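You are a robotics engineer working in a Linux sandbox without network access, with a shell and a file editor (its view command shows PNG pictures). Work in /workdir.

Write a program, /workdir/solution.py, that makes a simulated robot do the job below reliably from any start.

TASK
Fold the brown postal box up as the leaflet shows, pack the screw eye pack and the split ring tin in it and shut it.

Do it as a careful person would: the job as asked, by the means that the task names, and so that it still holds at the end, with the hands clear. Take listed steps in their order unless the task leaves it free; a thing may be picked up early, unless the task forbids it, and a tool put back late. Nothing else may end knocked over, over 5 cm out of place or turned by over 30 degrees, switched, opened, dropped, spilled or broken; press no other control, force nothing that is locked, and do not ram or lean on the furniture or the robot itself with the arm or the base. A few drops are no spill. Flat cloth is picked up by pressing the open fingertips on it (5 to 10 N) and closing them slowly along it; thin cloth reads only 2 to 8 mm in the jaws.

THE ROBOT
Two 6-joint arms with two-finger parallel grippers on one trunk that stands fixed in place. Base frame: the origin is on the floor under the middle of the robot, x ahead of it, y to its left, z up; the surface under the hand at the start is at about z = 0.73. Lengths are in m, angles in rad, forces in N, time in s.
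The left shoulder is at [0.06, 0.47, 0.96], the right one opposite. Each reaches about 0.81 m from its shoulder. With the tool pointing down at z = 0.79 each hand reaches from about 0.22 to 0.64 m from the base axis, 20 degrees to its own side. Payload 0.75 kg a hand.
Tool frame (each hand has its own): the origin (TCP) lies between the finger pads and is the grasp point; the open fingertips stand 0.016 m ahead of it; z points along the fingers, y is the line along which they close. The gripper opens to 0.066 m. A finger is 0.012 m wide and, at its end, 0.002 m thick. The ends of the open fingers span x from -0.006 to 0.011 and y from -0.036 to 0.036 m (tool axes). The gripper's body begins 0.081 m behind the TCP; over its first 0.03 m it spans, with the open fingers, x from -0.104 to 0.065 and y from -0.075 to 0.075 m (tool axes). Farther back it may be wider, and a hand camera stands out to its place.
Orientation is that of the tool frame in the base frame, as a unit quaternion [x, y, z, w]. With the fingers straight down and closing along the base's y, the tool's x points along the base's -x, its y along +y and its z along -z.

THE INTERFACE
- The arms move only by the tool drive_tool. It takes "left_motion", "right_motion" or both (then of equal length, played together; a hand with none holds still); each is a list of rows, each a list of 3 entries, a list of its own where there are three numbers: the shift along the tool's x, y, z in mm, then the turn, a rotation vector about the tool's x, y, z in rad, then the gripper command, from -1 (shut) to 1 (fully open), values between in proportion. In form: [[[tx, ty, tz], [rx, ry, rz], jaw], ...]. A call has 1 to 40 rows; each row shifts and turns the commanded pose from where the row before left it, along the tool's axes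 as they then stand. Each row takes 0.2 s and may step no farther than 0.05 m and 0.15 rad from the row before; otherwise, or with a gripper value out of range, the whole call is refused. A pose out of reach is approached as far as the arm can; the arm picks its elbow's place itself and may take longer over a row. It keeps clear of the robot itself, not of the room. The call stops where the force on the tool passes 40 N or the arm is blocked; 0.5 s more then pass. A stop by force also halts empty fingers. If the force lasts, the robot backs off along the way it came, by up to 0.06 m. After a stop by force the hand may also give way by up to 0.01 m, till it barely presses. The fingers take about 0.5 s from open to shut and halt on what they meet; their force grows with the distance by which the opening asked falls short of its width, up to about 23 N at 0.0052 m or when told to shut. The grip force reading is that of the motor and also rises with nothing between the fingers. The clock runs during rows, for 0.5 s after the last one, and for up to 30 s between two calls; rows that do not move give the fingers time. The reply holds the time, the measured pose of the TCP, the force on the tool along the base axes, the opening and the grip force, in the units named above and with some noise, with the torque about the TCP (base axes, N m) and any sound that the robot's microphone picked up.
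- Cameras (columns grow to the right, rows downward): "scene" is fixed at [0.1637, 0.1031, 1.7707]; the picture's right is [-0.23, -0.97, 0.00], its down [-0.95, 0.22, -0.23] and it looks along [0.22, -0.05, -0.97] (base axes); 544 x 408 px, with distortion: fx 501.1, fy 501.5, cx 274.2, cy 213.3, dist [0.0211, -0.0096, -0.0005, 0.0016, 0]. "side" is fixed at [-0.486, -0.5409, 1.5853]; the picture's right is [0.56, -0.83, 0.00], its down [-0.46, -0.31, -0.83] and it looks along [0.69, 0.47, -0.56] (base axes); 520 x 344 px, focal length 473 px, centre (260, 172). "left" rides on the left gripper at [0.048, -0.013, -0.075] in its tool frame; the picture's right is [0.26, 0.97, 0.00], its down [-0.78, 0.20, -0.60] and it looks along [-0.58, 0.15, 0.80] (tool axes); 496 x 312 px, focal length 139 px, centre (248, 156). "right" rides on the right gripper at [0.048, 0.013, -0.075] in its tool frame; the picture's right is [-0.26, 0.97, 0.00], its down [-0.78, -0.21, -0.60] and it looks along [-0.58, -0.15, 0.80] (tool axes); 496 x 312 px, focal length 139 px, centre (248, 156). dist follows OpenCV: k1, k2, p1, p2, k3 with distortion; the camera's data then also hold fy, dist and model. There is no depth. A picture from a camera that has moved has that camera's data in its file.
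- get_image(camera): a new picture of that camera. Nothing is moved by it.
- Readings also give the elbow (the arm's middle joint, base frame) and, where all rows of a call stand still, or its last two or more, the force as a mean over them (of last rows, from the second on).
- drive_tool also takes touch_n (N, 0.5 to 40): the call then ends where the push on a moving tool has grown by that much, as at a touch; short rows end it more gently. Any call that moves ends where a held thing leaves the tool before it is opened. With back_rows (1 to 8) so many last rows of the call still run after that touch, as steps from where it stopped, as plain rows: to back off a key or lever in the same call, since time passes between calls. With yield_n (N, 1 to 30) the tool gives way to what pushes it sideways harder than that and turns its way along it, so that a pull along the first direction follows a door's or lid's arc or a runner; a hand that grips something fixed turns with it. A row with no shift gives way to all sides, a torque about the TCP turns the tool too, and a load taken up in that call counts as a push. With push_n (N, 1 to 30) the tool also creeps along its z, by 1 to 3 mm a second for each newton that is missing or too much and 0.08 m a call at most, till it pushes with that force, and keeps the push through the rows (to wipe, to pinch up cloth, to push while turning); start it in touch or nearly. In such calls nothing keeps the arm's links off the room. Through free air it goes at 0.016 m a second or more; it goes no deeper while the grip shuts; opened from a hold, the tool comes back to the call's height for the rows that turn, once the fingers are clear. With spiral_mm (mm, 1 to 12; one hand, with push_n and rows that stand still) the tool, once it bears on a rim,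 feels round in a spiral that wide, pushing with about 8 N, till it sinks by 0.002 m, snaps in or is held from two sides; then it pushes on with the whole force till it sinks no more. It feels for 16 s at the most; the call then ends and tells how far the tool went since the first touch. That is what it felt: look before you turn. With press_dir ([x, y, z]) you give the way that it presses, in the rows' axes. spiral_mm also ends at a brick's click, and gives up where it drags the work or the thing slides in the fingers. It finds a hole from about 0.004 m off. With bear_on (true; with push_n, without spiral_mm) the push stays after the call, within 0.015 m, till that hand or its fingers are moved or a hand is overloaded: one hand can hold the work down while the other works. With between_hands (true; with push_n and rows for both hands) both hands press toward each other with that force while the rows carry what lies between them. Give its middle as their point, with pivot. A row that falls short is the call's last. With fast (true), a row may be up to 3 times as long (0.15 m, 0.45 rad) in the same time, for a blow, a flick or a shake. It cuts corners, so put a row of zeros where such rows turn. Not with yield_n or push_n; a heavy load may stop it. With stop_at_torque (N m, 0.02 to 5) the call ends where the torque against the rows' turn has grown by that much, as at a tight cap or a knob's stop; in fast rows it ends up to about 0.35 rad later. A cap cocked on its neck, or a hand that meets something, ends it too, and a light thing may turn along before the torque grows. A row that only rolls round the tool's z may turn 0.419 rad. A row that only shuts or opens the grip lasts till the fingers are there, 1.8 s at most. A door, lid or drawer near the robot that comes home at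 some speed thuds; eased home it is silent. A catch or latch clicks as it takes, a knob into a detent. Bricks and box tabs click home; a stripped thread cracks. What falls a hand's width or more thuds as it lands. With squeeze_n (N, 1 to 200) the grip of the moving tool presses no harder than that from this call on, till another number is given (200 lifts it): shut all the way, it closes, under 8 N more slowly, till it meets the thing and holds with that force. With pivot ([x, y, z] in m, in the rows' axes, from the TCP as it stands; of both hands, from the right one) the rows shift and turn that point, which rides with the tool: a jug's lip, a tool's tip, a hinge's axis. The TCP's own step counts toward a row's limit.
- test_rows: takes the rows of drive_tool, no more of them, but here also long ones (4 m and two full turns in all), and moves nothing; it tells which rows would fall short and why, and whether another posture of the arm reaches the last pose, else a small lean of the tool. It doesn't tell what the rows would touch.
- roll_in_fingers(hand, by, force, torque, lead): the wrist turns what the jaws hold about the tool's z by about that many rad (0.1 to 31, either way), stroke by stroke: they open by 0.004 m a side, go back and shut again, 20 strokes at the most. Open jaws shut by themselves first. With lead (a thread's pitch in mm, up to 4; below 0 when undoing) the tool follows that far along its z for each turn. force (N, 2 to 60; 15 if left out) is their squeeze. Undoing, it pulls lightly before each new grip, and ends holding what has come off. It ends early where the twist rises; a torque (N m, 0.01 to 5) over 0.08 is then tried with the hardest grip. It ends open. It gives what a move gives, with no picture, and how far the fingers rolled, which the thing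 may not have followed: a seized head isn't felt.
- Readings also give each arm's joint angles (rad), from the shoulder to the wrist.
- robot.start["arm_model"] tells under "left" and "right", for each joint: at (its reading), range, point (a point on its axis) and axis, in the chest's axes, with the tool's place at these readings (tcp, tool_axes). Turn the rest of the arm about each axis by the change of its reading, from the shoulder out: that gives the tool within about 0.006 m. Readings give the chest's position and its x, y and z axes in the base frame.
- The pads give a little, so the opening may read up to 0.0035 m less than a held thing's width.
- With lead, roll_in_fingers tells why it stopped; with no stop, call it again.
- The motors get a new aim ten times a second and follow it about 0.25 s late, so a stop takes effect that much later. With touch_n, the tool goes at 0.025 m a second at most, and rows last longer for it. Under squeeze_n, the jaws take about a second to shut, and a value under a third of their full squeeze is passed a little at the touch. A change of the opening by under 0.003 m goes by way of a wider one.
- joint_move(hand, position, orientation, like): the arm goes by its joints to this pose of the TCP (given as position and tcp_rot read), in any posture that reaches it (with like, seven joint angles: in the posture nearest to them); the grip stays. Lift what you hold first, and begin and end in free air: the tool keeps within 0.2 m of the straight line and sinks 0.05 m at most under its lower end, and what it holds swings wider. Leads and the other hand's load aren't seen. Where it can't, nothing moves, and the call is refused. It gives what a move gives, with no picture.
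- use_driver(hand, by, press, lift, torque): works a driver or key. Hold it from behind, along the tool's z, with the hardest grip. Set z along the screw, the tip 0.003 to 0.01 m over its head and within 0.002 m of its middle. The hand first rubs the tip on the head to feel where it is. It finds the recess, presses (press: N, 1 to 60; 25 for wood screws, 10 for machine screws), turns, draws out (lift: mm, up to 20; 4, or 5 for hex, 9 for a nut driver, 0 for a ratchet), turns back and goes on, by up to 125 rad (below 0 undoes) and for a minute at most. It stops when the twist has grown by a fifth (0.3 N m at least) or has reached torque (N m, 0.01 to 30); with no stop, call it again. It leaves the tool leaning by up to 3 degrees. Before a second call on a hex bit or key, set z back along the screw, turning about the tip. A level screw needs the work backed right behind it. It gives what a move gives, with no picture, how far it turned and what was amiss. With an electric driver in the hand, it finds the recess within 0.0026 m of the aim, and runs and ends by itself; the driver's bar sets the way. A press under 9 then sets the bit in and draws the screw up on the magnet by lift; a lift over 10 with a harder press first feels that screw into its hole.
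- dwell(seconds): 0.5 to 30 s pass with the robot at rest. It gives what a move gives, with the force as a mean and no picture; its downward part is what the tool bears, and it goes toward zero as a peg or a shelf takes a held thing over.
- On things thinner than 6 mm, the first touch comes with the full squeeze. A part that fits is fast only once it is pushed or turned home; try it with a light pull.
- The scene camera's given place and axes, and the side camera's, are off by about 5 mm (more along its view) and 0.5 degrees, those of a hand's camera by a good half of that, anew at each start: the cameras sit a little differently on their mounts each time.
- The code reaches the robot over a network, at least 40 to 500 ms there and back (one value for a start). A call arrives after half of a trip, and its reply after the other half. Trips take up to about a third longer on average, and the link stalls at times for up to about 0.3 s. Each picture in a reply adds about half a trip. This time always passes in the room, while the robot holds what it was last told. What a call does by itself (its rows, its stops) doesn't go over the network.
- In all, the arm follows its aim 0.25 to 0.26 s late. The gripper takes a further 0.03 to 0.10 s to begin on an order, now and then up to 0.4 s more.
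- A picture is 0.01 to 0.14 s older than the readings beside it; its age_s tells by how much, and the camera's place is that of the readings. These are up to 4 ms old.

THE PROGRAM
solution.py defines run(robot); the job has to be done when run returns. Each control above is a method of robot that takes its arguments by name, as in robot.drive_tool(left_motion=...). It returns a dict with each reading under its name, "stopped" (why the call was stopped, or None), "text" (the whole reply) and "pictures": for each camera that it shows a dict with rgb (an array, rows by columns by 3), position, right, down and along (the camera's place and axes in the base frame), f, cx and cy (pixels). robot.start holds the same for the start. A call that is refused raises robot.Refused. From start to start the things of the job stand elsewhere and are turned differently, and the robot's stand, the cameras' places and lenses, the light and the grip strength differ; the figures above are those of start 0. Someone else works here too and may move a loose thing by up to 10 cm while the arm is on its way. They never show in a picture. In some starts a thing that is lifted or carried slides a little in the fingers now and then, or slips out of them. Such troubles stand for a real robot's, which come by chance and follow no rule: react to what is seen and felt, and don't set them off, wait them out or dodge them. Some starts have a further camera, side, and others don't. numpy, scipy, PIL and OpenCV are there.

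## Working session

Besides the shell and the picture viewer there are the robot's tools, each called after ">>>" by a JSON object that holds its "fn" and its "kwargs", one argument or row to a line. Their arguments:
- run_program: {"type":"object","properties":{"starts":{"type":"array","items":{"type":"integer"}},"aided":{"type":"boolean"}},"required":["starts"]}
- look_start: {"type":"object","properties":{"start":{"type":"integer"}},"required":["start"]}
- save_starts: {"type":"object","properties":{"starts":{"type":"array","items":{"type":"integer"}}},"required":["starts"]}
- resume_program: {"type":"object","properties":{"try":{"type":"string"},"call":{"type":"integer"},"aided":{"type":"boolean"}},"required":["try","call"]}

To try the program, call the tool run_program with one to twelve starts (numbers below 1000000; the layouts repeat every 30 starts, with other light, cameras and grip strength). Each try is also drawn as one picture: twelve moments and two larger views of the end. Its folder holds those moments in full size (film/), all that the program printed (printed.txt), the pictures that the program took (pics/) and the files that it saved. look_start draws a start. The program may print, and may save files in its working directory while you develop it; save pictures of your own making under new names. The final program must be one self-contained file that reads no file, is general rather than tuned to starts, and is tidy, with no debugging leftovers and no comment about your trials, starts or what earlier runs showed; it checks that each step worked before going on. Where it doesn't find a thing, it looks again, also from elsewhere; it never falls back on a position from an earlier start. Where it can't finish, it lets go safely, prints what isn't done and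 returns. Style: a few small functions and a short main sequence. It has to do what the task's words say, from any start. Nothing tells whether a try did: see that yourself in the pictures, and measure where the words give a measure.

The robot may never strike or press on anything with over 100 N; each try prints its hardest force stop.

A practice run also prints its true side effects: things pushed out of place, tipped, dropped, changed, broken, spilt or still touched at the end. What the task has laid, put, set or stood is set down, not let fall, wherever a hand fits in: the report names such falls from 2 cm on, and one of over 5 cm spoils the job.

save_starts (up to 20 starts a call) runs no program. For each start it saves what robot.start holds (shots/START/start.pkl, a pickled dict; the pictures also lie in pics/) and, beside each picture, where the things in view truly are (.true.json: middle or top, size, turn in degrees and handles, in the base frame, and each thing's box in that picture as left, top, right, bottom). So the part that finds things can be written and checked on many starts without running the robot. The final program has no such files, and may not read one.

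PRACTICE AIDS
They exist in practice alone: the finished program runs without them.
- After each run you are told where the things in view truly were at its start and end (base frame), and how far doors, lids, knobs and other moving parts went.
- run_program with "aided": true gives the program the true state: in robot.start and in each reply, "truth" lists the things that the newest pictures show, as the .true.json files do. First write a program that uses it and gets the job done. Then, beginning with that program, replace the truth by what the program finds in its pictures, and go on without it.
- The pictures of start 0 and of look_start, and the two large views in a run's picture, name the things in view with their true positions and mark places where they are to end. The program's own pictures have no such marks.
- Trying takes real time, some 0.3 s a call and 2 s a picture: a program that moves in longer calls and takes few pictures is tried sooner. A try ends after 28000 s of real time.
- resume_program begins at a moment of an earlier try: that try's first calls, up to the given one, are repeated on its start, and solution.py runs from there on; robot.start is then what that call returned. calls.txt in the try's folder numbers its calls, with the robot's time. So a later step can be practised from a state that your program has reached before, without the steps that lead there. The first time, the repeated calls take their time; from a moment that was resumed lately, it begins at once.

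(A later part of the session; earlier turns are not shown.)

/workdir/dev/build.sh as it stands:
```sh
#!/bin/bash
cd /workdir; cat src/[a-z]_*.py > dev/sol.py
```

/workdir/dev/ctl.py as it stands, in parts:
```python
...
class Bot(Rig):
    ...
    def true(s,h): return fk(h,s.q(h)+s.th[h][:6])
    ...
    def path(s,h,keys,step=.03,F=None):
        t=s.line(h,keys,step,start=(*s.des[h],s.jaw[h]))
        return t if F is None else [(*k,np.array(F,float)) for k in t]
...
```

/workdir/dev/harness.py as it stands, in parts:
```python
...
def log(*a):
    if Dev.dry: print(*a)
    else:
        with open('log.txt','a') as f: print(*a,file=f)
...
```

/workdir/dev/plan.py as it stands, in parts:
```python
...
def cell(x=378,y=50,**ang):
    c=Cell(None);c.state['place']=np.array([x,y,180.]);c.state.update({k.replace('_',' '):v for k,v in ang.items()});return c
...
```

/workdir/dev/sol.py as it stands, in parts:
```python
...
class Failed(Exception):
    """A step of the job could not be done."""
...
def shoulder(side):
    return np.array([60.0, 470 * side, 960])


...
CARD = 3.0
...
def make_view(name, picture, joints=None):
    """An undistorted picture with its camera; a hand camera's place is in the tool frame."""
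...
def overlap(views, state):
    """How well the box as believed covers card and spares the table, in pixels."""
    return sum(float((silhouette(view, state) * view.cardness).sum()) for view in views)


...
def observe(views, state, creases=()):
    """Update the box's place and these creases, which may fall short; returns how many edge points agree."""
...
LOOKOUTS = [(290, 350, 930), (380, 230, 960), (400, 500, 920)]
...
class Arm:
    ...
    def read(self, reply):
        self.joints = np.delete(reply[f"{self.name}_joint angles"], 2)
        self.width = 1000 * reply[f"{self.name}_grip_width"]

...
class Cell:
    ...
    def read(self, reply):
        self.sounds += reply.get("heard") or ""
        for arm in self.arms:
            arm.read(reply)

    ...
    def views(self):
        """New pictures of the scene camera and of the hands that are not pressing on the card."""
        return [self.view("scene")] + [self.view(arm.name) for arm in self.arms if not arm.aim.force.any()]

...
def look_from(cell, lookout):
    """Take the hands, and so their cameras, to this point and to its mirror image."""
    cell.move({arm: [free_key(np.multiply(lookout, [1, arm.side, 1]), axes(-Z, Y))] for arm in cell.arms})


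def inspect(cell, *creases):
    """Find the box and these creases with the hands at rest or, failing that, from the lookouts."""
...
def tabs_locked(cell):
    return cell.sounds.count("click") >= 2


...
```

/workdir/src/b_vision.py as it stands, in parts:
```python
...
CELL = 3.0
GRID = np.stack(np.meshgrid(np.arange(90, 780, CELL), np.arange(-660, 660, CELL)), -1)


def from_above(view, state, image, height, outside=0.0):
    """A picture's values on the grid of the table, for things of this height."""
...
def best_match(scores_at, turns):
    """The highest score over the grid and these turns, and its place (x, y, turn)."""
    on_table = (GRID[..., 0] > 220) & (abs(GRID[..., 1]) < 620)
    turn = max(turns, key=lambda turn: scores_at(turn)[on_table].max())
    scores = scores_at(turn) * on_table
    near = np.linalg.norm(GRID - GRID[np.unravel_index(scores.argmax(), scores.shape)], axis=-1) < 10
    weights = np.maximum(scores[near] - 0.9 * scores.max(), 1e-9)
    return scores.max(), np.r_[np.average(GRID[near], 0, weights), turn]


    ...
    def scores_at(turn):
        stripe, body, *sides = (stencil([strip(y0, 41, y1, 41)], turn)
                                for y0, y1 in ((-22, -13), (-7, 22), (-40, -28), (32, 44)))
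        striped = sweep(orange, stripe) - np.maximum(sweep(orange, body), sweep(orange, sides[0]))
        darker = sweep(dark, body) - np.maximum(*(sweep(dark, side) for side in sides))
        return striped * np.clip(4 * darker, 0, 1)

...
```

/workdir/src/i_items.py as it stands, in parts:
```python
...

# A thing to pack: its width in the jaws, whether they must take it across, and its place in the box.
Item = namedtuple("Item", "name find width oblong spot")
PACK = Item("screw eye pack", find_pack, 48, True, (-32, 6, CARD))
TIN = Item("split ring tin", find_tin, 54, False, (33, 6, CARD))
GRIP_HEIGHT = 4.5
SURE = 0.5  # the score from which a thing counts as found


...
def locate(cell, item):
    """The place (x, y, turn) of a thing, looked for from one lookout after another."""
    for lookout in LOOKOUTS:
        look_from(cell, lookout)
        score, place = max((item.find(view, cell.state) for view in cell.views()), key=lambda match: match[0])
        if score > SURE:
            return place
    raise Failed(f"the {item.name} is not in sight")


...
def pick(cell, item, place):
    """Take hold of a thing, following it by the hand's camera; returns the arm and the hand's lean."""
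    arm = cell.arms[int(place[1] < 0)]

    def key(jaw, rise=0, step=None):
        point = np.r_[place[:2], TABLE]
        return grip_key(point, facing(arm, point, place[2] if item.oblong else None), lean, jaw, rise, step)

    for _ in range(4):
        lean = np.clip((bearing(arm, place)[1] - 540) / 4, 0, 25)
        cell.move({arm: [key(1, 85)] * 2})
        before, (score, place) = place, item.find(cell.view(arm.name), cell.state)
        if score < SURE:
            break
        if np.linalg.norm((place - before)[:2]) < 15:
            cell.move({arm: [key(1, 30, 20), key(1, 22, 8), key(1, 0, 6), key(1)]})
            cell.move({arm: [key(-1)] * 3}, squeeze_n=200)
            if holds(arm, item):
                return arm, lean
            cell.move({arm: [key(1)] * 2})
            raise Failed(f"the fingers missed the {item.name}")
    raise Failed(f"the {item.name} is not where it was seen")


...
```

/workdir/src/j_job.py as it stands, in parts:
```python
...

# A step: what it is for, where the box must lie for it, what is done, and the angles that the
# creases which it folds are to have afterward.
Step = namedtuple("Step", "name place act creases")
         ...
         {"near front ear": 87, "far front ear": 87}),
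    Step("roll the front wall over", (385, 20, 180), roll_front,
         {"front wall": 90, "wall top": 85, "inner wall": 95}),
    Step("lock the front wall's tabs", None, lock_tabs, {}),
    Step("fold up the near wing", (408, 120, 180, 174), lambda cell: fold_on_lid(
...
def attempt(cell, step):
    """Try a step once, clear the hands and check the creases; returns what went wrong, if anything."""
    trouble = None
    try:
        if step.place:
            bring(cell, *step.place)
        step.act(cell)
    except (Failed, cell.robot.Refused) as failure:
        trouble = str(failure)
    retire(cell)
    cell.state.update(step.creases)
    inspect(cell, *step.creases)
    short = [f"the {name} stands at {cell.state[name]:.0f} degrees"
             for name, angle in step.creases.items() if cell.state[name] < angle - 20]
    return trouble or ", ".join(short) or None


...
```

```bash
cd /workdir; cat tmp/loc.py; echo ------; cat tmp/loc2.py; ls -la tmp/loc*; ls runs | tail -30; grep -n "locate\|TROUBLE\|\[1[234]\]" runs/070_start64/log.txt
```

```text
# score of the true thing and of the best false match, in each view of each locate
import sys,pickle,glob,re; sys.path.insert(0,'/workdir/dev')
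from harness import *
import sol
out=[]
for r in sorted(f for a in sys.argv[1:] for f in glob.glob(f'runs/{a}*/log.pkl')):
    L={e['call']:e for e in pickle.load(open(r,'rb'))}
    for line in open(r.replace('log.pkl','log.txt')):
        m=re.match(r'  locate (\d+) ([a-z ]+) \[.*?\] \[(.*?)\]',line)
        if m:
            k=int(m[1]);E=[L[k-2],L[k-1],L[k]]
            out.append(dict(run=r[5:-8],call=k,name=m[2],true=np.array(m[3].split(),float),state=E[0]['state'],pics=[(e['args']['camera'],e['r']['pictures'][e['args']['camera']],e['joints'].get(e['args']['camera'])) for e in E]))
pickle.dump(out,open('tmp/loc.pkl','wb'));print(len(out))
------
import sys,pickle; sys.path.insert(0,'/workdir/dev')
from sol import *
for o in pickle.load(open('tmp/loc.pkl','rb')):
    if sys.argv[1] not in o['name']: continue
    item=PACK if 'pack' in o['name'] else TIN;s=''
    for p in o['pics']:
        sc,pl=item.find(make_view(*p),o['state']);d=np.linalg.norm(pl[:2]-o['true'][:2])
        s+=f' {sc:.2f}'+('' if d<20 else f'F({pl[0]:.0f},{pl[1]:.0f})' if sc>.3 else 'f')
    print(o['run'][-2:],o['call'],o['true'][:2].astype(int),s)
-rw-r--r-- 1 agent agent 169246221 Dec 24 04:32 tmp/loc.pkl
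-rw-r--r-- 1 agent agent       796 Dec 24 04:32 tmp/loc.py
-rw-r--r-- 1 agent agent       482 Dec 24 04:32 tmp/loc2.py
064_start25
065_start30
065_start31
065_start32
065_start34
065_start35
065_start36
065_start37
065_start39
065_start40
065_start41
065_start44
065_start58
066_start31
067_start31
068_start31
069_start66
069_start74
070_start61
070_start62
070_start64
070_start67
070_start69
070_start70
070_start72
070_start73
070_start75
070_start76
070_start79
070_start88
6:  locate 35 screw eye pack [292.5 314.2 156. ] [290. 317.   8. 154.   0.]
11:  locate 53 split ring tin [ 357.4 -351.6    0. ] [ 355. -351.    8.  132.    0.]
59:[12] pack the screw eye pack
61:  locate 420 screw eye pack [648.6 -48.8 144. ] [ 421.  482.    8. -176.    0.]
63:  TROUBLE a hand cannot reach [645. -46. 835.]
64:[12] pack the screw eye pack
65:  locate 431 screw eye pack [656.7 -53.9 144. ] [ 421.  482.    8. -176.    0.]
67:  TROUBLE a hand cannot reach [653. -52. 835.]
68:[12] pack the screw eye pack
69:  locate 442 screw eye pack [654.  -51.3 144. ] [ 421.  482.    8. -176.    0.]
71:  TROUBLE a hand cannot reach [651. -49. 835.]
```

```bash
cd /workdir; cat tmp/pic.py; python3 tmp/pic.py 070_start64 418 419 420
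```

```text
# montage of logged pictures by call number, with the believed outline: pic.py RUN calls...
import sys,pickle; sys.path.insert(0,'/workdir/dev')
from sol import *
from PIL import Image,ImageDraw
L={e['call']:e for e in pickle.load(open(f'runs/{sys.argv[1]}/log.pkl','rb'))}
ims=[]
for a in sys.argv[2:]:
    e=L[int(a)];cam=e['args']['camera'];im=Image.fromarray(np.uint8(e['r']['pictures'][cam]['rgb']));ImageDraw.Draw(im).text((2,2),f'{a} {cam}',fill='yellow');ims.append(im)
cols=min(3,len(ims));M=Image.new('RGB',(544*cols,408*((len(ims)+cols-1)//cols)))
for k,i in enumerate(ims): M.paste(i,(k%cols*544,k//cols*408))
M.save('tmp/m.png')
```

View /workdir/tmp/m.png

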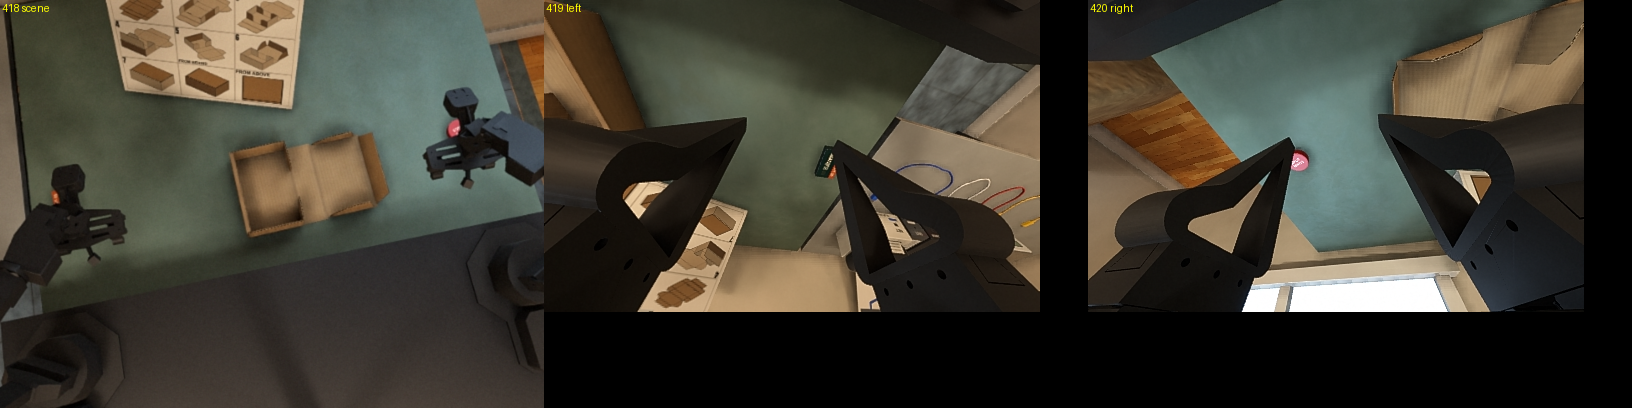

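```bash
cd /workdir; sed -n '/\[7\]/,$p' runs/070_start67/log.txt; cat tmp/ap.py; cat tmp/ev.py | head -40
```

```text
[7] roll the front wall over
  look 273 [389.  18. 179.] off [-1.   2.9 -0.8] fw=24/24
  ! 275 stopped in row 26 (left hand): the held thing left the tool; the commanded pose is now the measured one []
  ! 276 stopped in row 2 (left hand): the held thing left the tool; the commanded pose is now the measured one []
  ! 282 None ['heard: click, click']
  look 292 [391.  17. 178.] off [-0.6  4.1 -0.1] fw=90/90 wt=80/28 iw=99/95 nfe=90 ffe=90
  TROUBLE the wall top stands at 28 degrees
[7] roll the front wall over
  look 295 [391.  17. 178.] off [-0.6  4.  -0.1] fw=90/90 wt=80/27 iw=99/95
  TROUBLE the wall top stands at 27 degrees
[7] roll the front wall over
  look 298 [391.  17. 178.] off [-0.5  4.1 -0.1] fw=90/90 wt=80/26 iw=99/95
  TROUBLE the wall top stands at 26 degrees
import sys,pickle,copy,time; sys.path.insert(0,'/workdir/dev')
from harness import *
S=pickle.load(open('tmp/set.pkl','rb'));rng=np.random.default_rng(0);kick=float(sys.argv[1])
for o in S:
    if not o['creases']: continue
    st=copy.deepcopy(o['state']);V=[make_view(*p) for p in o['pics']];names=o['creases']
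    V=[v for v in V if v.name=='scene' or tool_pose(v,st)[0][2]>TABLE+45]
    for n in PANELS:
        if n.endswith(' ear') and st[n]==0 and st[PANELS[n].parent]>60: st[n]=-28
    prior=[st[k] for k in names]
    st['place']=st['place']+kick*np.r_[polar(rng.uniform(0,360)),rng.uniform(-.15,.15)]
    t=time.time();n=observe(V,st,names);d=o['place']-st['place'];d[2]=(d[2]+180)%360-180
    print(o['run'],o['call'],len(V),n,d,' '.join(f"{k}:{o['A'][k]:.0f}/{st[k]:.0f}" for k in names),np.array(prior),f'{time.time()-t:.1f}s')
import sys,pickle,copy,time; sys.path.insert(0,'/workdir/dev')
from harness import *
from multiprocessing import Pool
S=pickle.load(open('tmp/set.pkl','rb'))
def coarse(views,state,creases):
    trials = [dict(state), dict(state)]
    climb(views, trials[1], (48, 24, 12))
    for trial in trials * 2:
        for name in creases:
            trial[name] = max(np.linspace(state[name], 0, 16), key=lambda angle: (overlap(views, {**trial, name: angle}) + 3 * angle))
        climb(views, trial, (6,))
    choose(views, state, trials)
def v0(V,st,cr): return observe(V,st,cr)
def v1(V,st,cr):
    coarse(V,st,cr)
    loose={n:4 for n in PANELS if n!='base' and ('wing' in n or n=='flap' or 'side' in n or n=='front wall') and st[n]>20}
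    loose.update({name: 6 for name in cr if st[name] < 45})
    return fit(V, st, {"place": [10, 10, 3], **loose}, reaches=(10, 5, 3, 2))
def v2(V,st,cr):
    coarse(V,st,cr)
    loose={n:4 for n in ('flap',) if st[n]>20}
    loose.update({name: 6 for name in cr if st[name] < 45})
    return fit(V, st, {"place": [10, 10, 3], **loose}, reaches=(10, 5, 3, 2))
def one(o):
    V=[make_view(*p) for p in o['pics']];R=[]
    for f in (v0,v1,v2):
        st=copy.deepcopy(o['state']);n=f(V,st,o['creases']);d=o['place']-st['place'];d[2]=(d[2]+180)%360-180
        R.append((d,n,{k:st[k] for k in PANELS if k!='base'}))
    return R
if __name__=='__main__':
    cv2.setNumThreads(1)
    sel=[o for o in S if not(o['step']==9 and o['run'][-2:] in('11','28') and o['call']>290)]
    with Pool(2) as p: R=p.map(one,sel)
    pickle.dump([({k:v for k,v in o.items() if k!='pics'},r) for o,r in zip(sel,R)],open('tmp/ev.pkl','wb'))
```

```bash
cd /workdir; cat tmp/mkset.py; cat > tmp/wt.py <<'EOF'
# overlap as a function of wall top / inner wall after the roll, over all runs
import sys,pickle,glob,copy; sys.path.insert(0,'/workdir/dev')
from harness import *
for r in sorted(glob.glob('runs/070_*/log.pkl')):
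    L=pickle.load(open(r,'rb'))
    for i,e in enumerate(L):
        if e.get('creases') and 'wall top' in e['creases']:
            E=L[i:i+3];V=[make_view(x['args']['camera'],x['r']['pictures'][x['args']['camera']],x['joints'].get(x['args']['camera'])) for x in E]
            st=copy.deepcopy(e['state']);n=observe(V,st,('front wall','inner wall'))
            print(r[14:16],e['call'],n,{k:round(st[k]) for k in('front wall','wall top','inner wall')},
                  [round(overlap(V,{**st,'wall top':a,'inner wall':95})-overlap(V,{**st,'wall top':85,'inner wall':95})) for a in (70,55,40,25,10)],
                  [round(overlap(V,{**st,'inner wall':a})-overlap(V,{**st,'inner wall':95})) for a in (80,65,50,35,20,5)])
            break
EOF
python3 tmp/wt.py; python3 tmp/pic.py 070_start67 290 291 292
```

```text
# dataset of looks with truth from batch runs: mkset.py 047 048 ...
import sys,pickle,glob,copy,re; sys.path.insert(0,'/workdir/dev')
from harness import *
out=[];AB={abbr(n):n for n in PANELS}
for r in sorted(f for a in sys.argv[1:] for f in glob.glob(f'runs/{a}*/log.pkl')):
    L={e['call']:e for e in pickle.load(open(r,'rb'))};step=None
    TT={};T={}
    for k,e in L.items():
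        for t in e['r'].get('truth',[]): T[short(t['name'])]=t
        TT[k]=dict(T)
    for line in open(r.replace('log.pkl','log.txt')):
        if line[0]=='[': step=int(line[1:line.index(']')])
        m=re.match(r'  look (?:FAILED )?(\d+)',line)
        if not m: continue
        k=int(m[1]);tri=[L[k]]
        while tri[0]['args']['camera']!='scene': tri.insert(0,L[tri[0]['call']-1])
        T=TT[k];st=tri[0]['state'];A={n:t['now'] for n,t in T.items() if 'now' in t}
        if st['mirror']<0: A={n.replace('near','@').replace('far','near').replace('@','far'):v for n,v in A.items()}
        cr=tri[0].get('creases') or [AB[a] for a in re.findall(r'(\w+)=-?\d+/',line)]
        P=[(e['args']['camera'],e['r']['pictures'][e['args']['camera']],e['joints'].get(e['args']['camera'])) for e in tri]
        out.append(dict(run=r[5:-8],call=k,step=step,state=st,A=A,pics=P,creases=list(cr),place=np.r_[np.array(T['box']['centre'][:2])*1000,T['box']['yaw']]))
pickle.dump(out,open('tmp/set.pkl','wb'));print(len(out))
61 277 489 {'front wall': 90, 'wall top': 85, 'inner wall': 95} [1, -42, -162, -246, -344] [0, 0, 0, 0, 0, 0]
62 253 667 {'front wall': 90, 'wall top': 85, 'inner wall': 95} [1, -43, -149, -232, -323] [0, 0, 0, 0, 0, 0]
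64 290 646 {'front wall': 90, 'wall top': 85, 'inner wall': 95} [10, 8, -86, -154, -241] [0, 0, 0, 0, 0, 0]
67 290 613 {'front wall': 90, 'wall top': 85, 'inner wall': 95} [28, 92, 135, 95, -5] [0, 0, 0, 0, 0, 0]
69 297 540 {'front wall': 90, 'wall top': 85, 'inner wall': 95} [-8, -88, -193, -293, -389] [0, 0, 0, 0, 0, 0]
70 270 576 {'front wall': 90, 'wall top': 85, 'inner wall': 95} [-2, -76, -181, -261, -366] [0, 0, 0, 0, 0, 0]
72 287 558 {'front wall': 90, 'wall top': 85, 'inner wall': 95} [18, -67, -157, -265, -336] [0, 0, 0, 0, 0, 0]
73 270 584 {'front wall': 90, 'wall top': 85, 'inner wall': 95} [0, -30, -146, -251, -324] [0, 0, 0, 0, 0, 0]
75 245 530 {'front wall': 90, 'wall top': 85, 'inner wall': 95} [2, -74, -156, -234, -309] [0, 0, 0, 0, 0, 0]
76 272 573 {'front wall': 90, 'wall top': 85, 'inner wall': 95} [-2, -33, -147, -261, -337] [0, 0, 0, 0, 0, 0]
79 268 618 {'front wall': 90, 'wall top': 85, 'inner wall': 95} [2, 85, 96, 35, -60] [0, 0, 0, 0, 0, 0]
88 262 624 {'front wall': 90, 'wall top': 85, 'inner wall': 95} [4, -46, -164, -281, -340] [0, 0, 0, 0, 0, 0]
```

View /workdir/tmp/m.png

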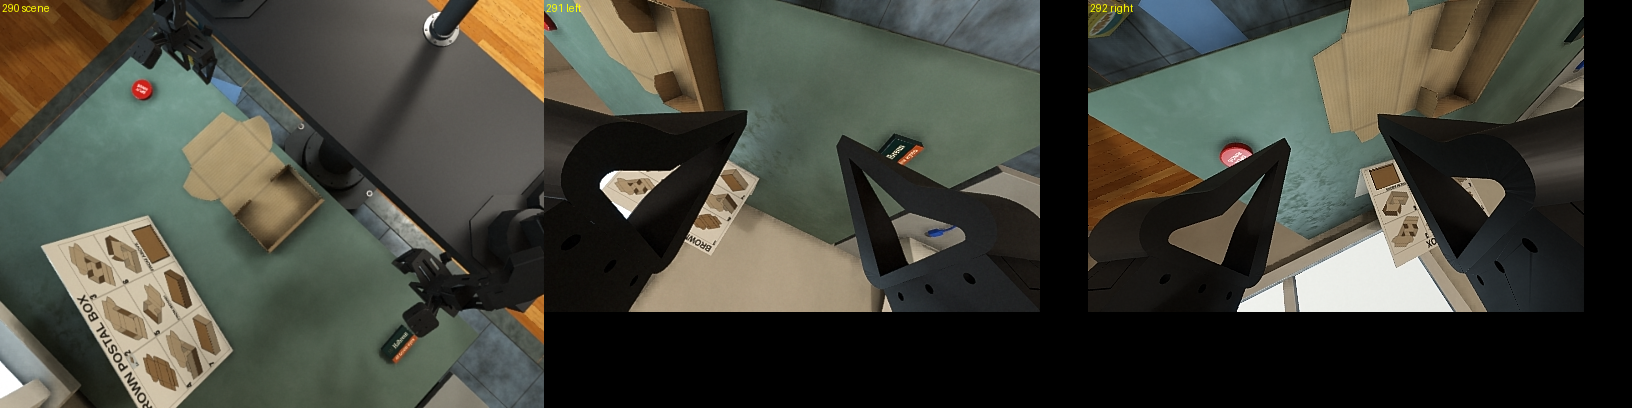

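```bash
cd /workdir; python3 - <<'EOF'
import re
def sub(f,a,b):
    s=open(f).read(); assert s.count(a)==1,(f,a,s.count(a)); open(f,'w').write(s.replace(a,b))
sub('src/i_items.py','''# A thing to pack: its width in the jaws, whether they must take it across, and its place in the box.
Item = namedtuple("Item", "name find width oblong spot")
PACK = Item("screw eye pack", find_pack, 48, True, (-32, 6, CARD))
TIN = Item("split ring tin", find_tin, 54, False, (33, 6, CARD))
GRIP_HEIGHT = 4.5
SURE = 0.5  # the score from which a thing counts as found
''','''# A thing to pack: how it is found and the score that leaves no doubt, its width in the jaws, whether
# they must take it across, and its place in the box.
Item = namedtuple("Item", "name find certain width oblong spot")
PACK = Item("screw eye pack", find_pack, 0.8, 48, True, (-32, 6, CARD))
TIN = Item("split ring tin", find_tin, 0.55, 54, False, (33, 6, CARD))
LIKELY = 0.42  # the least score at which a thing counts as found
GRIP_HEIGHT = 4.5
''')
sub('src/i_items.py','''    for lookout in LOOKOUTS:
        look_from(cell, lookout)
        score, place = max((item.find(view, cell.state) for view in cell.views()), key=lambda match: match[0])
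        if score > SURE:
            return place
    raise Failed(f"the {item.name} is not in sight")
''','''    matches = []
    for lookout in LOOKOUTS:
        look_from(cell, lookout)
        matches += [item.find(view, cell.state) for view in cell.views()]
        score, place = max(matches, key=lambda match: match[0])
        if score > item.certain:
            break
    if score < LIKELY:
        raise Failed(f"the {item.name} is not in sight")
    return place
''')
sub('src/i_items.py','''        if score < SURE:
            break
        if np.linalg.norm((place - before)[:2]) < 15:
''','''        moved = np.linalg.norm((place - before)[:2])
        if score < LIKELY or moved > 130:
            break
        if moved < 15:
''')
sub('src/b_vision.py','''    on_table = (GRID[..., 0] > 220) & (abs(GRID[..., 1]) < 620)
    turn = max(turns, key=lambda turn: scores_at(turn)[on_table].max())
    scores = scores_at(turn) * on_table
''','''    turn = max(turns, key=lambda turn: scores_at(turn)[IN_REACH].max())
    scores = scores_at(turn) * IN_REACH
''')
sub('src/b_vision.py','''np.arange(-660, 660, CELL)), -1)
''','''np.arange(-660, 660, CELL)), -1)
IN_REACH = ((GRID[..., 0] > 220) & (abs(GRID[..., 1]) < 620)
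            & (np.linalg.norm(abs(GRID) - shoulder(1)[:2], axis=-1) < 690))
''')
sub('src/j_job.py','''    Step("roll the front wall over", (385, 20, 180), roll_front,
         {"front wall": 90, "wall top": 85, "inner wall": 95}),
''','''    Step("roll the front wall over", (385, 20, 180), roll_front, DOUBLE_WALL),
''')
sub('src/j_job.py','''# A step: what it is for,''','''DOUBLE_WALL = {"front wall": 90, "wall top": 85, "inner wall": 95}

# A step: what it is for,''')
sub('src/j_job.py','''    inspect(cell, *step.creases)
''','''    inspect(cell, *(name for name in step.creases if not (name in DOUBLE_WALL and tabs_locked(cell))))
''')
EOF
grep -n "SURE" src/*.py dev/dry.py dev/harness.py; python3 - <<'EOF'
import json,glob
import numpy as np
R=[]
for f in sorted(glob.glob('/workdir/shots/*/pics/*scene*.true.json')):
    T=json.load(open(f))
    T=T if isinstance(T,list) else T.get('things',T)
    for t in T:
        if t['name'] in('screw eye pack','split ring tin','brown postal box'):
            c=np.array(t.get('centre',t.get('middle')))[:2]*1000
            R.append((t['name'],np.hypot(c[0]-60,abs(c[1])-470),*c))
for n in ('screw eye pack','split ring tin','brown postal box'):
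    A=np.array([r[1:] for r in R if r[0]==n]);print(n,len(A),A.min(0).round(),A.max(0).round())
EOF
```

```text
screw eye pack 30 [227. 274. 212.] [586. 603. 510.]
split ring tin 30 [ 206.  265. -520.] [ 600.  621. -200.]
brown postal box 30 [ 392.  296. -148.] [614. 477. 157.]
```

```bash
cd /workdir; python3 dev/dry.py 21 2>&1 | tail -8; cat solution.py
```

```text
  flick:904/drive:620 left leaflet -5
  bend_to:913/drive:620 hands 17; right near back ear 1; right far back ear 1; left near front ear 1; left far front ear 1
  bend_to:917/drive:620 hands 17; right near back ear 2; right far back ear 2; left near front ear 2; left far front ear 2
  fold_over:943/drive:620 hands 17
  fold_ear:965/drive:620 right near back ear 1; right far back ear 1; left near front ear 1; left far front ear 1
  drag:839/drive:620 left front wall 0; left wall top 0; left inner wall 0; right flap 0
  lift_and_lower:1278/drive:620 right flap 1
  lift_and_lower:1280/drive:620 right flap 2
import sys; sys.path.insert(0,'/workdir/dev')
from harness import *
run=harness(job())
```

>>> {"fn": "run_program", "kwargs": {
  "starts": [93,95,98,101,104,107,108,110,112,113,114,116],
  "aided": true
}}

```text
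start 93: the program ran to its end; ended at 1075 s after 490 calls; force stops 0; side effects: none; picture: runs/071_start93/film.png
truly, at the start (base frame, m): brown postal box middle [0.346, -0.012, 0.731], turned 147.0 degrees; screw eye pack middle [0.49, 0.289, 0.738], turned -160.0 degrees; brown postal box inside top [0.346, -0.013, 0.733], turned 147.0 degrees; split ring tin middle [0.265, -0.452, 0.738], turned 176.0 degrees; brown postal box inner wall middle [0.435, 0.123, 0.731], turned to -0.0 degrees (shut 90.0, open 0.0); brown postal box wall top middle [0.417, 0.096, 0.731], turned to -0.0 degrees (shut 90.0, open 0.0); brown postal box front wall middle [0.399, 0.069, 0.731], turned to -0.0 degrees (shut 90.0, open 0.0); brown postal box right front ear middle [0.292, 0.135, 0.731], turned to -0.0 degrees (shut 90.0, open 0.0); brown postal box back wall middle [0.294, -0.092, 0.731], turned to -0.0 degrees (shut 90.0, open 0.0); brown postal box lid middle [0.244, -0.168, 0.731], turned to -0.0 degrees (shut 90.0, open 0.0); brown postal box left back ear middle [0.401, -0.159, 0.731], turned to 0.0 degrees (shut 90.0, open 0.0); brown postal box left lid wing middle [0.337, -0.233, 0.731], turned to 0.0 degrees (shut 90.0, open 0.0); brown postal box right side middle [0.241, 0.057, 0.731], turned to -0.0 degrees (shut 90.0, open 0.0); brown postal box left front ear middle [0.503, -0.004, 0.731], turned to -0.0 degrees (shut 90.0, open 0.0); brown postal box left side middle [0.452, -0.081, 0.731], turned to -0.0 degrees (shut 90.0, open 0.0); brown postal box lid flap middle [0.196, -0.241, 0.731], turned to -0.0 degrees (shut 90.0, open 0.0)
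truly, at the end (base frame, m): brown postal box middle [0.367, 0.009, 0.731], turned -179.0 degrees; screw eye pack middle [0.397, 0.006, 0.741], turned 89.0 degrees; brown postal box inside top [0.367, 0.007, 0.733], turned -179.0 degrees; split ring tin middle [0.333, 0.0, 0.741], turned -98.0 degrees; brown postal box wall top middle [0.366, 0.072, 0.791], turned to 89.4 degrees (shut 90.0, open 0.0); brown postal box front wall middle [0.365, 0.075, 0.761], turned to 89.5 degrees (shut 90.0, open 0.0); brown postal box right front ear middle [0.298, 0.071, 0.761], turned to 89.6 degrees (shut 90.0, open 0.0); brown postal box inner wall middle [0.366, 0.068, 0.762], turned to 89.9 degrees (shut 90.0, open 0.0); brown postal box lid flap middle [0.366, 0.064, 0.759], turned to 84.8 degrees (shut 90.0, open 0.0); brown postal box back wall middle [0.368, -0.059, 0.761], turned to 88.0 degrees (shut 90.0, open 0.0); brown postal box left front ear middle [0.432, 0.073, 0.761], turned to 89.6 degrees (shut 90.0, open 0.0); brown postal box left back ear middle [0.434, -0.054, 0.761], turned to 89.5 degrees (shut 90.0, open 0.0); brown postal box lid middle [0.367, 0.002, 0.787], turned to 95.0 degrees (shut 90.0, open 0.0); brown postal box right side middle [0.27, 0.007, 0.761], turned to 89.9 degrees (shut 90.0, open 0.0); brown postal box right lid wing middle [0.277, 0.002, 0.766], turned to 95.8 degrees (shut 90.0, open 0.0); brown postal box left side middle [0.463, 0.01, 0.761], turned to 90.6 degrees (shut 90.0, open 0.0)
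truly, parts that move: brown postal box inner wall turns from 90 (shut) to 0 (open) degrees: -0 at the start, -0 to 103.3 on the way, 89.9 at the end; brown postal box wall top turns from 90 (shut) to 0 (open) degrees: -0 at the start, -0.1 to 98.2 on the way, 89.4 at the end; brown postal box front wall turns from 90 (shut) to 0 (open) degrees: -0 at the start, -0.1 to 90.4 on the way, 89.5 at the end; brown postal box right front ear turns from 90 (shut) to 0 (open) degrees: -0 at the start, -68.2 to 154.3 on the way, 89.6 at the end; brown postal box back wall turns from 90 (shut) to 0 (open) degrees: -0 at the start, -0.1 to 90.4 on the way, 88 at the end; brown postal box lid turns from 90 (shut) to 0 (open) degrees: -0 at the start, -0.3 to 95 on the way, 95 at the end; brown postal box left back ear turns from 90 (shut) to 0 (open) degrees: 0 at the start, -72.7 to 152.9 on the way, 89.5 at the end; brown postal box left lid wing turns from 90 (shut) to 0 (open) degrees: 0 at the start, 0 to 167.8 on the way, 96.7 at the end
done

start 95: the program ran to its end; ended at 1235 s after 548 calls; force stops 0; side effects: none; picture: runs/071_start95/film.png
truly, at the start (base frame, m): brown postal box middle [0.357, 0.07, 0.731], turned 168.0 degrees; screw eye pack middle [0.509, 0.51, 0.738], turned 95.0 degrees; brown postal box inside top [0.357, 0.068, 0.733], turned 168.0 degrees; split ring tin middle [0.528, -0.2, 0.738], turned -164.0 degrees; brown postal box back wall middle [0.338, -0.025, 0.731], turned to -0.0 degrees (shut 90.0, open 0.0); brown postal box lid middle [0.319, -0.114, 0.731], turned to -0.0 degrees (shut 90.0, open 0.0); brown postal box left back ear middle [0.462, -0.047, 0.731], turned to 0.0 degrees (shut 90.0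, open 0.0); brown postal box left lid wing middle [0.43, -0.14, 0.731], turned to 0.0 degrees (shut 90.0, open 0.0); brown postal box right back ear middle [0.215, 0.005, 0.731], turned to 0.0 degrees (shut 90.0, open 0.0); brown postal box right lid wing middle [0.207, -0.094, 0.731], turned to 0.0 degrees (shut 90.0, open 0.0); brown postal box left side middle [0.481, 0.044, 0.731], turned to -0.0 degrees (shut 90.0, open 0.0); brown postal box inner wall middle [0.39, 0.228, 0.731], turned to -0.0 degrees (shut 90.0, open 0.0); brown postal box wall top middle [0.384, 0.196, 0.731], turned to -0.0 degrees (shut 90.0, open 0.0); brown postal box lid flap middle [0.301, -0.198, 0.731], turned to -0.0 degrees (shut 90.0, open 0.0); brown postal box right side middle [0.234, 0.095, 0.731], turned to -0.0 degrees (shut 90.0, open 0.0); brown postal box front wall middle [0.377, 0.164, 0.731], turned to -0.0 degrees (shut 90.0, open 0.0)
truly, at the end (base frame, m): brown postal box middle [0.361, 0.006, 0.731], turned -178.0 degrees; screw eye pack middle [0.396, -0.001, 0.741], turned 92.0 degrees; brown postal box inside top [0.361, 0.004, 0.733], turned -178.0 degrees; split ring tin middle [0.328, -0.001, 0.741], turned -102.0 degrees; brown postal box wall top middle [0.359, 0.07, 0.791], turned to 89.2 degrees (shut 90.0, open 0.0); brown postal box front wall middle [0.359, 0.073, 0.761], turned to 89.5 degrees (shut 90.0, open 0.0); brown postal box right front ear middle [0.292, 0.067, 0.761], turned to 89.6 degrees (shut 90.0, open 0.0); brown postal box inner wall middle [0.359, 0.066, 0.762], turned to 90.1 degrees (shut 90.0, open 0.0); brown postal box lid flap middle [0.359, 0.061, 0.759], turned to 84.8 degrees (shut 90.0, open 0.0); brown postal box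 back wall middle [0.364, -0.061, 0.761], turned to 88.1 degrees (shut 90.0, open 0.0); brown postal box left front ear middle [0.426, 0.072, 0.761], turned to 89.6 degrees (shut 90.0, open 0.0); brown postal box left back ear middle [0.431, -0.055, 0.761], turned to 89.5 degrees (shut 90.0, open 0.0); brown postal box lid middle [0.361, -0.001, 0.787], turned to 95.0 degrees (shut 90.0, open 0.0); brown postal box right side middle [0.265, 0.003, 0.761], turned to 90.1 degrees (shut 90.0, open 0.0); brown postal box right lid wing middle [0.271, -0.002, 0.766], turned to 95.2 degrees (shut 90.0, open 0.0); brown postal box left lid wing middle [0.45, 0.004, 0.766], turned to 98.1 degrees (shut 90.0, open 0.0)
truly, parts that move: brown postal box back wall turns from 90 (shut) to 0 (open) degrees: -0 at the start, -0.2 to 90.4 on the way, 88.1 at the end; brown postal box lid turns from 90 (shut) to 0 (open) degrees: -0 at the start, -0.3 to 95 on the way, 95 at the end; brown postal box left back ear turns from 90 (shut) to 0 (open) degrees: 0 at the start, -27.9 to 153.2 on the way, 89.5 at the end; brown postal box left lid wing turns from 90 (shut) to 0 (open) degrees: 0 at the start, 0 to 169.3 on the way, 98.1 at the end; brown postal box right back ear turns from 90 (shut) to 0 (open) degrees: 0 at the start, -69.3 to 155.3 on the way, 89.5 at the end; brown postal box right lid wing turns from 90 (shut) to 0 (open) degrees: 0 at the start, 0 to 166.7 on the way, 95.2 at the end; brown postal box left side turns from 90 (shut) to 0 (open) degrees: -0 at the start, -0 to 147.1 on the way, 89.8 at the end; brown postal box inner wall turns from 90 (shut) to 0 (open) degrees: -0 at the start, -0 to 109.4 on the way, 90.1 at the end
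done

start 98: the program ran to its end; ended at 1015 s after 480 calls; force stops 0; side effects: none; picture: runs/071_start98/film.png
truly, at the start (base frame, m): brown postal box middle [0.371, -0.005, 0.731], turned -168.0 degrees; screw eye pack middle [0.432, 0.257, 0.738], turned -32.0 degrees; brown postal box inside top [0.371, -0.006, 0.733], turned -168.0 degrees; split ring tin middle [0.485, -0.409, 0.738], turned -39.0 degrees; brown postal box right front ear middle [0.228, 0.06, 0.731], turned to -0.0 degrees (shut 90.0, open 0.0); brown postal box right lid wing middle [0.299, -0.215, 0.731], turned to 0.0 degrees (shut 90.0, open 0.0); brown postal box lid middle [0.409, -0.188, 0.731], turned to -0.0 degrees (shut 90.0, open 0.0); brown postal box front wall middle [0.351, 0.089, 0.731], turned to -0.0 degrees (shut 90.0, open 0.0); brown postal box wall top middle [0.344, 0.122, 0.731], turned to -0.0 degrees (shut 90.0, open 0.0); brown postal box lid flap middle [0.427, -0.273, 0.731], turned to -0.0 degrees (shut 90.0, open 0.0); brown postal box right side middle [0.247, -0.031, 0.731], turned to -0.0 degrees (shut 90.0, open 0.0); brown postal box inner wall middle [0.337, 0.153, 0.731], turned to -0.0 degrees (shut 90.0, open 0.0); brown postal box right back ear middle [0.267, -0.121, 0.731], turned to 0.0 degrees (shut 90.0, open 0.0); brown postal box back wall middle [0.391, -0.099, 0.731], turned to -0.0 degrees (shut 90.0, open 0.0); brown postal box left lid wing middle [0.521, -0.168, 0.731], turned to 0.0 degrees (shut 90.0, open 0.0); brown postal box left front ear middle [0.475, 0.112, 0.731], turned to -0.0 degrees (shut 90.0, open 0.0)
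truly, at the end (base frame, m): brown postal box middle [0.361, 0.0, 0.731], turned -180.0 degrees; screw eye pack middle [0.39, 0.001, 0.741], turned -89.0 degrees; brown postal box inside top [0.361, -0.002, 0.733], turned -180.0 degrees; split ring tin middle [0.325, -0.007, 0.741], turned 44.0 degrees; brown postal box wall top middle [0.361, 0.064, 0.791], turned to 88.3 degrees (shut 90.0, open 0.0); brown postal box back wall middle [0.361, -0.068, 0.761], turned to 88.0 degrees (shut 90.0, open 0.0); brown postal box right back ear middle [0.294, -0.064, 0.761], turned to 89.5 degrees (shut 90.0, open 0.0); brown postal box front wall middle [0.361, 0.067, 0.761], turned to 89.5 degrees (shut 90.0, open 0.0); brown postal box right front ear middle [0.293, 0.063, 0.761], turned to 89.6 degrees (shut 90.0, open 0.0); brown postal box inner wall middle [0.361, 0.06, 0.762], turned to 91.1 degrees (shut 90.0, open 0.0); brown postal box lid flap middle [0.361, 0.055, 0.76], turned to 85.1 degrees (shut 90.0, open 0.0); brown postal box left back ear middle [0.428, -0.063, 0.761], turned to 89.5 degrees (shut 90.0, open 0.0); brown postal box left front ear middle [0.428, 0.064, 0.761], turned to 89.6 degrees (shut 90.0, open 0.0); brown postal box lid middle [0.361, -0.007, 0.788], turned to 94.7 degrees (shut 90.0, open 0.0); brown postal box right lid wing middle [0.271, -0.005, 0.766], turned to 94.9 degrees (shut 90.0, open 0.0); brown postal box right side middle [0.264, 0.0, 0.761], turned to 89.9 degrees (shut 90.0, open 0.0)
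truly, parts that move: brown postal box right front ear turns from 90 (shut) to 0 (open) degrees: -0 at the start, -70.3 to 155.2 on the way, 89.6 at the end; brown postal box right lid wing turns from 90 (shut) to 0 (open) degrees: 0 at the start, 0 to 166.9 on the way, 94.9 at the end; brown postal box lid turns from 90 (shut) to 0 (open) degrees: -0 at the start, -0.3 to 94.7 on the way, 94.7 at the end; brown postal box front wall turns from 90 (shut) to 0 (open) degrees: -0 at the start, -0 to 90.4 on the way, 89.5 at the end; brown postal box wall top turns from 90 (shut) to 0 (open) degrees: -0 at the start, -0.2 to 97.9 on the way, 88.3 at the end; brown postal box lid flap turns from 90 (shut) to 0 (open) degrees: -0 at the start, -0 to 115.8 on the way, 85.1 at the end; brown postal box right side turns from 90 (shut) to 0 (open) degrees: -0 at the start, -0 to 158.9 on the way, 89.9 at the end; brown postal box inner wall turns from 90 (shut) to 0 (open) degrees: -0 at the start, -0 to 105.3 on the way, 91.1 at the end
done

start 101: the program ran to its end; ended at 1014 s after 503 calls; force stops 0; side effects: none; picture: runs/071_start101/film.png
truly, at the start (base frame, m): brown postal box middle [0.427, 0.125, 0.731], turned 162.0 degrees; screw eye pack middle [0.394, 0.385, 0.738], turned -117.0 degrees; brown postal box inside top [0.426, 0.123, 0.733], turned 162.0 degrees; split ring tin middle [0.399, -0.333, 0.738], turned 66.0 degrees; brown postal box lid middle [0.369, -0.054, 0.731], turned to -0.0 degrees (shut 90.0, open 0.0); brown postal box lid flap middle [0.343, -0.136, 0.731], turned to -0.0 degrees (shut 90.0, open 0.0); brown postal box right lid wing middle [0.26, -0.022, 0.731], turned to 0.0 degrees (shut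 90.0, open 0.0); brown postal box back wall middle [0.397, 0.033, 0.731], turned to -0.0 degrees (shut 90.0, open 0.0); brown postal box left lid wing middle [0.477, -0.091, 0.731], turned to 0.0 degrees (shut 90.0, open 0.0); brown postal box inner wall middle [0.477, 0.278, 0.731], turned to 0.0 degrees (shut 90.0, open 0.0); brown postal box right back ear middle [0.279, 0.075, 0.731], turned to 0.0 degrees (shut 90.0, open 0.0); brown postal box right front ear middle [0.336, 0.252, 0.731], turned to -0.0 degrees (shut 90.0, open 0.0); brown postal box wall top middle [0.467, 0.248, 0.731], turned to 0.0 degrees (shut 90.0, open 0.0); brown postal box left back ear middle [0.518, -0.002, 0.731], turned to 0.0 degrees (shut 90.0, open 0.0); brown postal box front wall middle [0.457, 0.216, 0.731], turned to -0.0 degrees (shut 90.0, open 0.0); brown postal box right side middle [0.307, 0.163, 0.731], turned to -0.0 degrees (shut 90.0, open 0.0)
truly, at the end (base frame, m): brown postal box middle [0.371, 0.002, 0.731], turned -179.0 degrees; brown postal box inside top [0.372, 0.001, 0.733], turned -179.0 degrees; split ring tin middle [0.338, -0.004, 0.741], turned 136.0 degrees; brown postal box wall top middle [0.37, 0.066, 0.79], turned to 90.7 degrees (shut 90.0, open 0.0); brown postal box front wall middle [0.37, 0.069, 0.761], turned to 89.5 degrees (shut 90.0, open 0.0); brown postal box right front ear middle [0.303, 0.064, 0.761], turned to 89.6 degrees (shut 90.0, open 0.0); brown postal box right back ear middle [0.306, -0.062, 0.761], turned to 89.5 degrees (shut 90.0, open 0.0); brown postal box back wall middle [0.373, -0.065, 0.761], turned to 88.0 degrees (shut 90.0, open 0.0); brown postal box inner wall middle [0.37, 0.062, 0.761], turned to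 88.6 degrees (shut 90.0, open 0.0); brown postal box lid flap middle [0.37, 0.058, 0.759], turned to 84.8 degrees (shut 90.0, open 0.0); brown postal box left front ear middle [0.437, 0.067, 0.761], turned to 89.6 degrees (shut 90.0, open 0.0); brown postal box left back ear middle [0.44, -0.059, 0.761], turned to 89.5 degrees (shut 90.0, open 0.0); brown postal box lid middle [0.372, -0.005, 0.787], turned to 95.0 degrees (shut 90.0, open 0.0); brown postal box right lid wing middle [0.281, -0.005, 0.765], turned to 94.2 degrees (shut 90.0, open 0.0); brown postal box right side middle [0.275, 0.0, 0.761], turned to 89.8 degrees (shut 90.0, open 0.0); brown postal box left lid wing middle [0.461, -0.001, 0.765], turned to 96.2 degrees (shut 90.0, open 0.0)
truly, parts that move: brown postal box lid turns from 90 (shut) to 0 (open) degrees: -0 at the start, -0.2 to 95 on the way, 95 at the end; brown postal box lid flap turns from 90 (shut) to 0 (open) degrees: -0 at the start, -0 to 115.3 on the way, 84.8 at the end; brown postal box right lid wing turns from 90 (shut) to 0 (open) degrees: 0 at the start, 0 to 166.5 on the way, 94.2 at the end; brown postal box back wall turns from 90 (shut) to 0 (open) degrees: -0 at the start, -0.3 to 90.4 on the way, 88 at the end; brown postal box left lid wing turns from 90 (shut) to 0 (open) degrees: 0 at the start, 0 to 166.4 on the way, 96.2 at the end; brown postal box inner wall turns from 90 (shut) to 0 (open) degrees: 0 at the start, 0 to 110.5 on the way, 88.6 at the end; brown postal box right back ear turns from 90 (shut) to 0 (open) degrees: 0 at the start, -64.1 to 155 on the way, 89.5 at the end; brown postal box right front ear turns from 90 (shut) to 0 (open) degrees: -0 at the start, -64.2 to 155.9 on the way, 89.6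 at the end
done

start 104: the program ran to its end; ended at 1041 s after 512 calls; force stops 0; side effects: none; picture: runs/071_start104/film.png
truly, at the start (base frame, m): brown postal box middle [0.314, -0.06, 0.731], turned -30.0 degrees; screw eye pack middle [0.464, 0.271, 0.738], turned -25.0 degrees; brown postal box inside top [0.315, -0.059, 0.733], turned -30.0 degrees; split ring tin middle [0.422, -0.434, 0.738], turned 95.0 degrees; brown postal box back wall middle [0.363, 0.023, 0.731], turned to -0.0 degrees (shut 90.0, open 0.0); brown postal box lid middle [0.409, 0.101, 0.731], turned to -0.0 degrees (shut 90.0, open 0.0); brown postal box right front ear middle [0.376, -0.204, 0.731], turned to -0.0 degrees (shut 90.0, open 0.0); brown postal box left back ear middle [0.253, 0.084, 0.731], turned to 0.0 degrees (shut 90.0, open 0.0); brown postal box left lid wing middle [0.313, 0.162, 0.731], turned to 0.0 degrees (shut 90.0, open 0.0); brown postal box right side middle [0.423, -0.124, 0.731], turned to -0.0 degrees (shut 90.0, open 0.0); brown postal box left side middle [0.206, 0.004, 0.731], turned to -0.0 degrees (shut 90.0, open 0.0); brown postal box lid flap middle [0.453, 0.176, 0.731], turned to -0.0 degrees (shut 90.0, open 0.0); brown postal box right back ear middle [0.47, -0.044, 0.731], turned to 0.0 degrees (shut 90.0, open 0.0); brown postal box right lid wing middle [0.509, 0.047, 0.731], turned to 0.0 degrees (shut 90.0, open 0.0); brown postal box front wall middle [0.266, -0.143, 0.731], turned to -0.0 degrees (shut 90.0, open 0.0); brown postal box wall top middle [0.249, -0.171, 0.731], turned to 0.0 degrees (shut 90.0, open 0.0)
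truly, at the end (base frame, m): brown postal box middle [0.355, 0.004, 0.731], turned 0.0 degrees; screw eye pack middle [0.388, 0.009, 0.741], turned -92.0 degrees; brown postal box inside top [0.355, 0.006, 0.733], turned 0.0 degrees; split ring tin middle [0.321, 0.006, 0.741], turned 178.0 degrees; brown postal box wall top middle [0.355, -0.06, 0.791], turned to 88.5 degrees (shut 90.0, open 0.0); brown postal box back wall middle [0.356, 0.071, 0.761], turned to 88.0 degrees (shut 90.0, open 0.0); brown postal box left back ear middle [0.288, 0.068, 0.761], turned to 89.5 degrees (shut 90.0, open 0.0); brown postal box front wall middle [0.355, -0.063, 0.761], turned to 89.5 degrees (shut 90.0, open 0.0); brown postal box left front ear middle [0.288, -0.059, 0.761], turned to 89.6 degrees (shut 90.0, open 0.0); brown postal box inner wall middle [0.355, -0.056, 0.762], turned to 90.8 degrees (shut 90.0, open 0.0); brown postal box lid flap middle [0.355, -0.051, 0.759], turned to 84.8 degrees (shut 90.0, open 0.0); brown postal box right back ear middle [0.423, 0.067, 0.761], turned to 89.6 degrees (shut 90.0, open 0.0); brown postal box right front ear middle [0.422, -0.06, 0.761], turned to 89.6 degrees (shut 90.0, open 0.0); brown postal box lid middle [0.355, 0.011, 0.787], turned to 95.0 degrees (shut 90.0, open 0.0); brown postal box left lid wing middle [0.265, 0.01, 0.765], turned to 94.3 degrees (shut 90.0, open 0.0); brown postal box left side middle [0.259, 0.005, 0.761], turned to 89.9 degrees (shut 90.0, open 0.0)
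truly, parts that move: brown postal box back wall turns from 90 (shut) to 0 (open) degrees: -0 at the start, -0.1 to 90.4 on the way, 88 at the end; brown postal box lid turns from 90 (shut) to 0 (open) degrees: -0 at the start, -0.2 to 95 on the way, 95 at the end; brown postal box right front ear turns from 90 (shut) to 0 (open) degrees: -0 at the start, -28.5 to 152.7 on the way, 89.6 at the end; brown postal box left back ear turns from 90 (shut) to 0 (open) degrees: 0 at the start, -72.6 to 155.7 on the way, 89.5 at the end; brown postal box left lid wing turns from 90 (shut) to 0 (open) degrees: 0 at the start, 0 to 167.2 on the way, 94.3 at the end; brown postal box right side turns from 90 (shut) to 0 (open) degrees: -0 at the start, -0 to 147.3 on the way, 89.8 at the end; brown postal box left side turns from 90 (shut) to 0 (open) degrees: -0 at the start, -0 to 159.3 on the way, 89.9 at the end; brown postal box lid flap turns from 90 (shut) to 0 (open) degrees: -0 at the start, -0 to 113.3 on the way, 84.8 at the end
done

start 107: the program ran to its end; ended at 1154 s after 562 calls; force stops 0; side effects: none; picture: runs/071_start107/film.png
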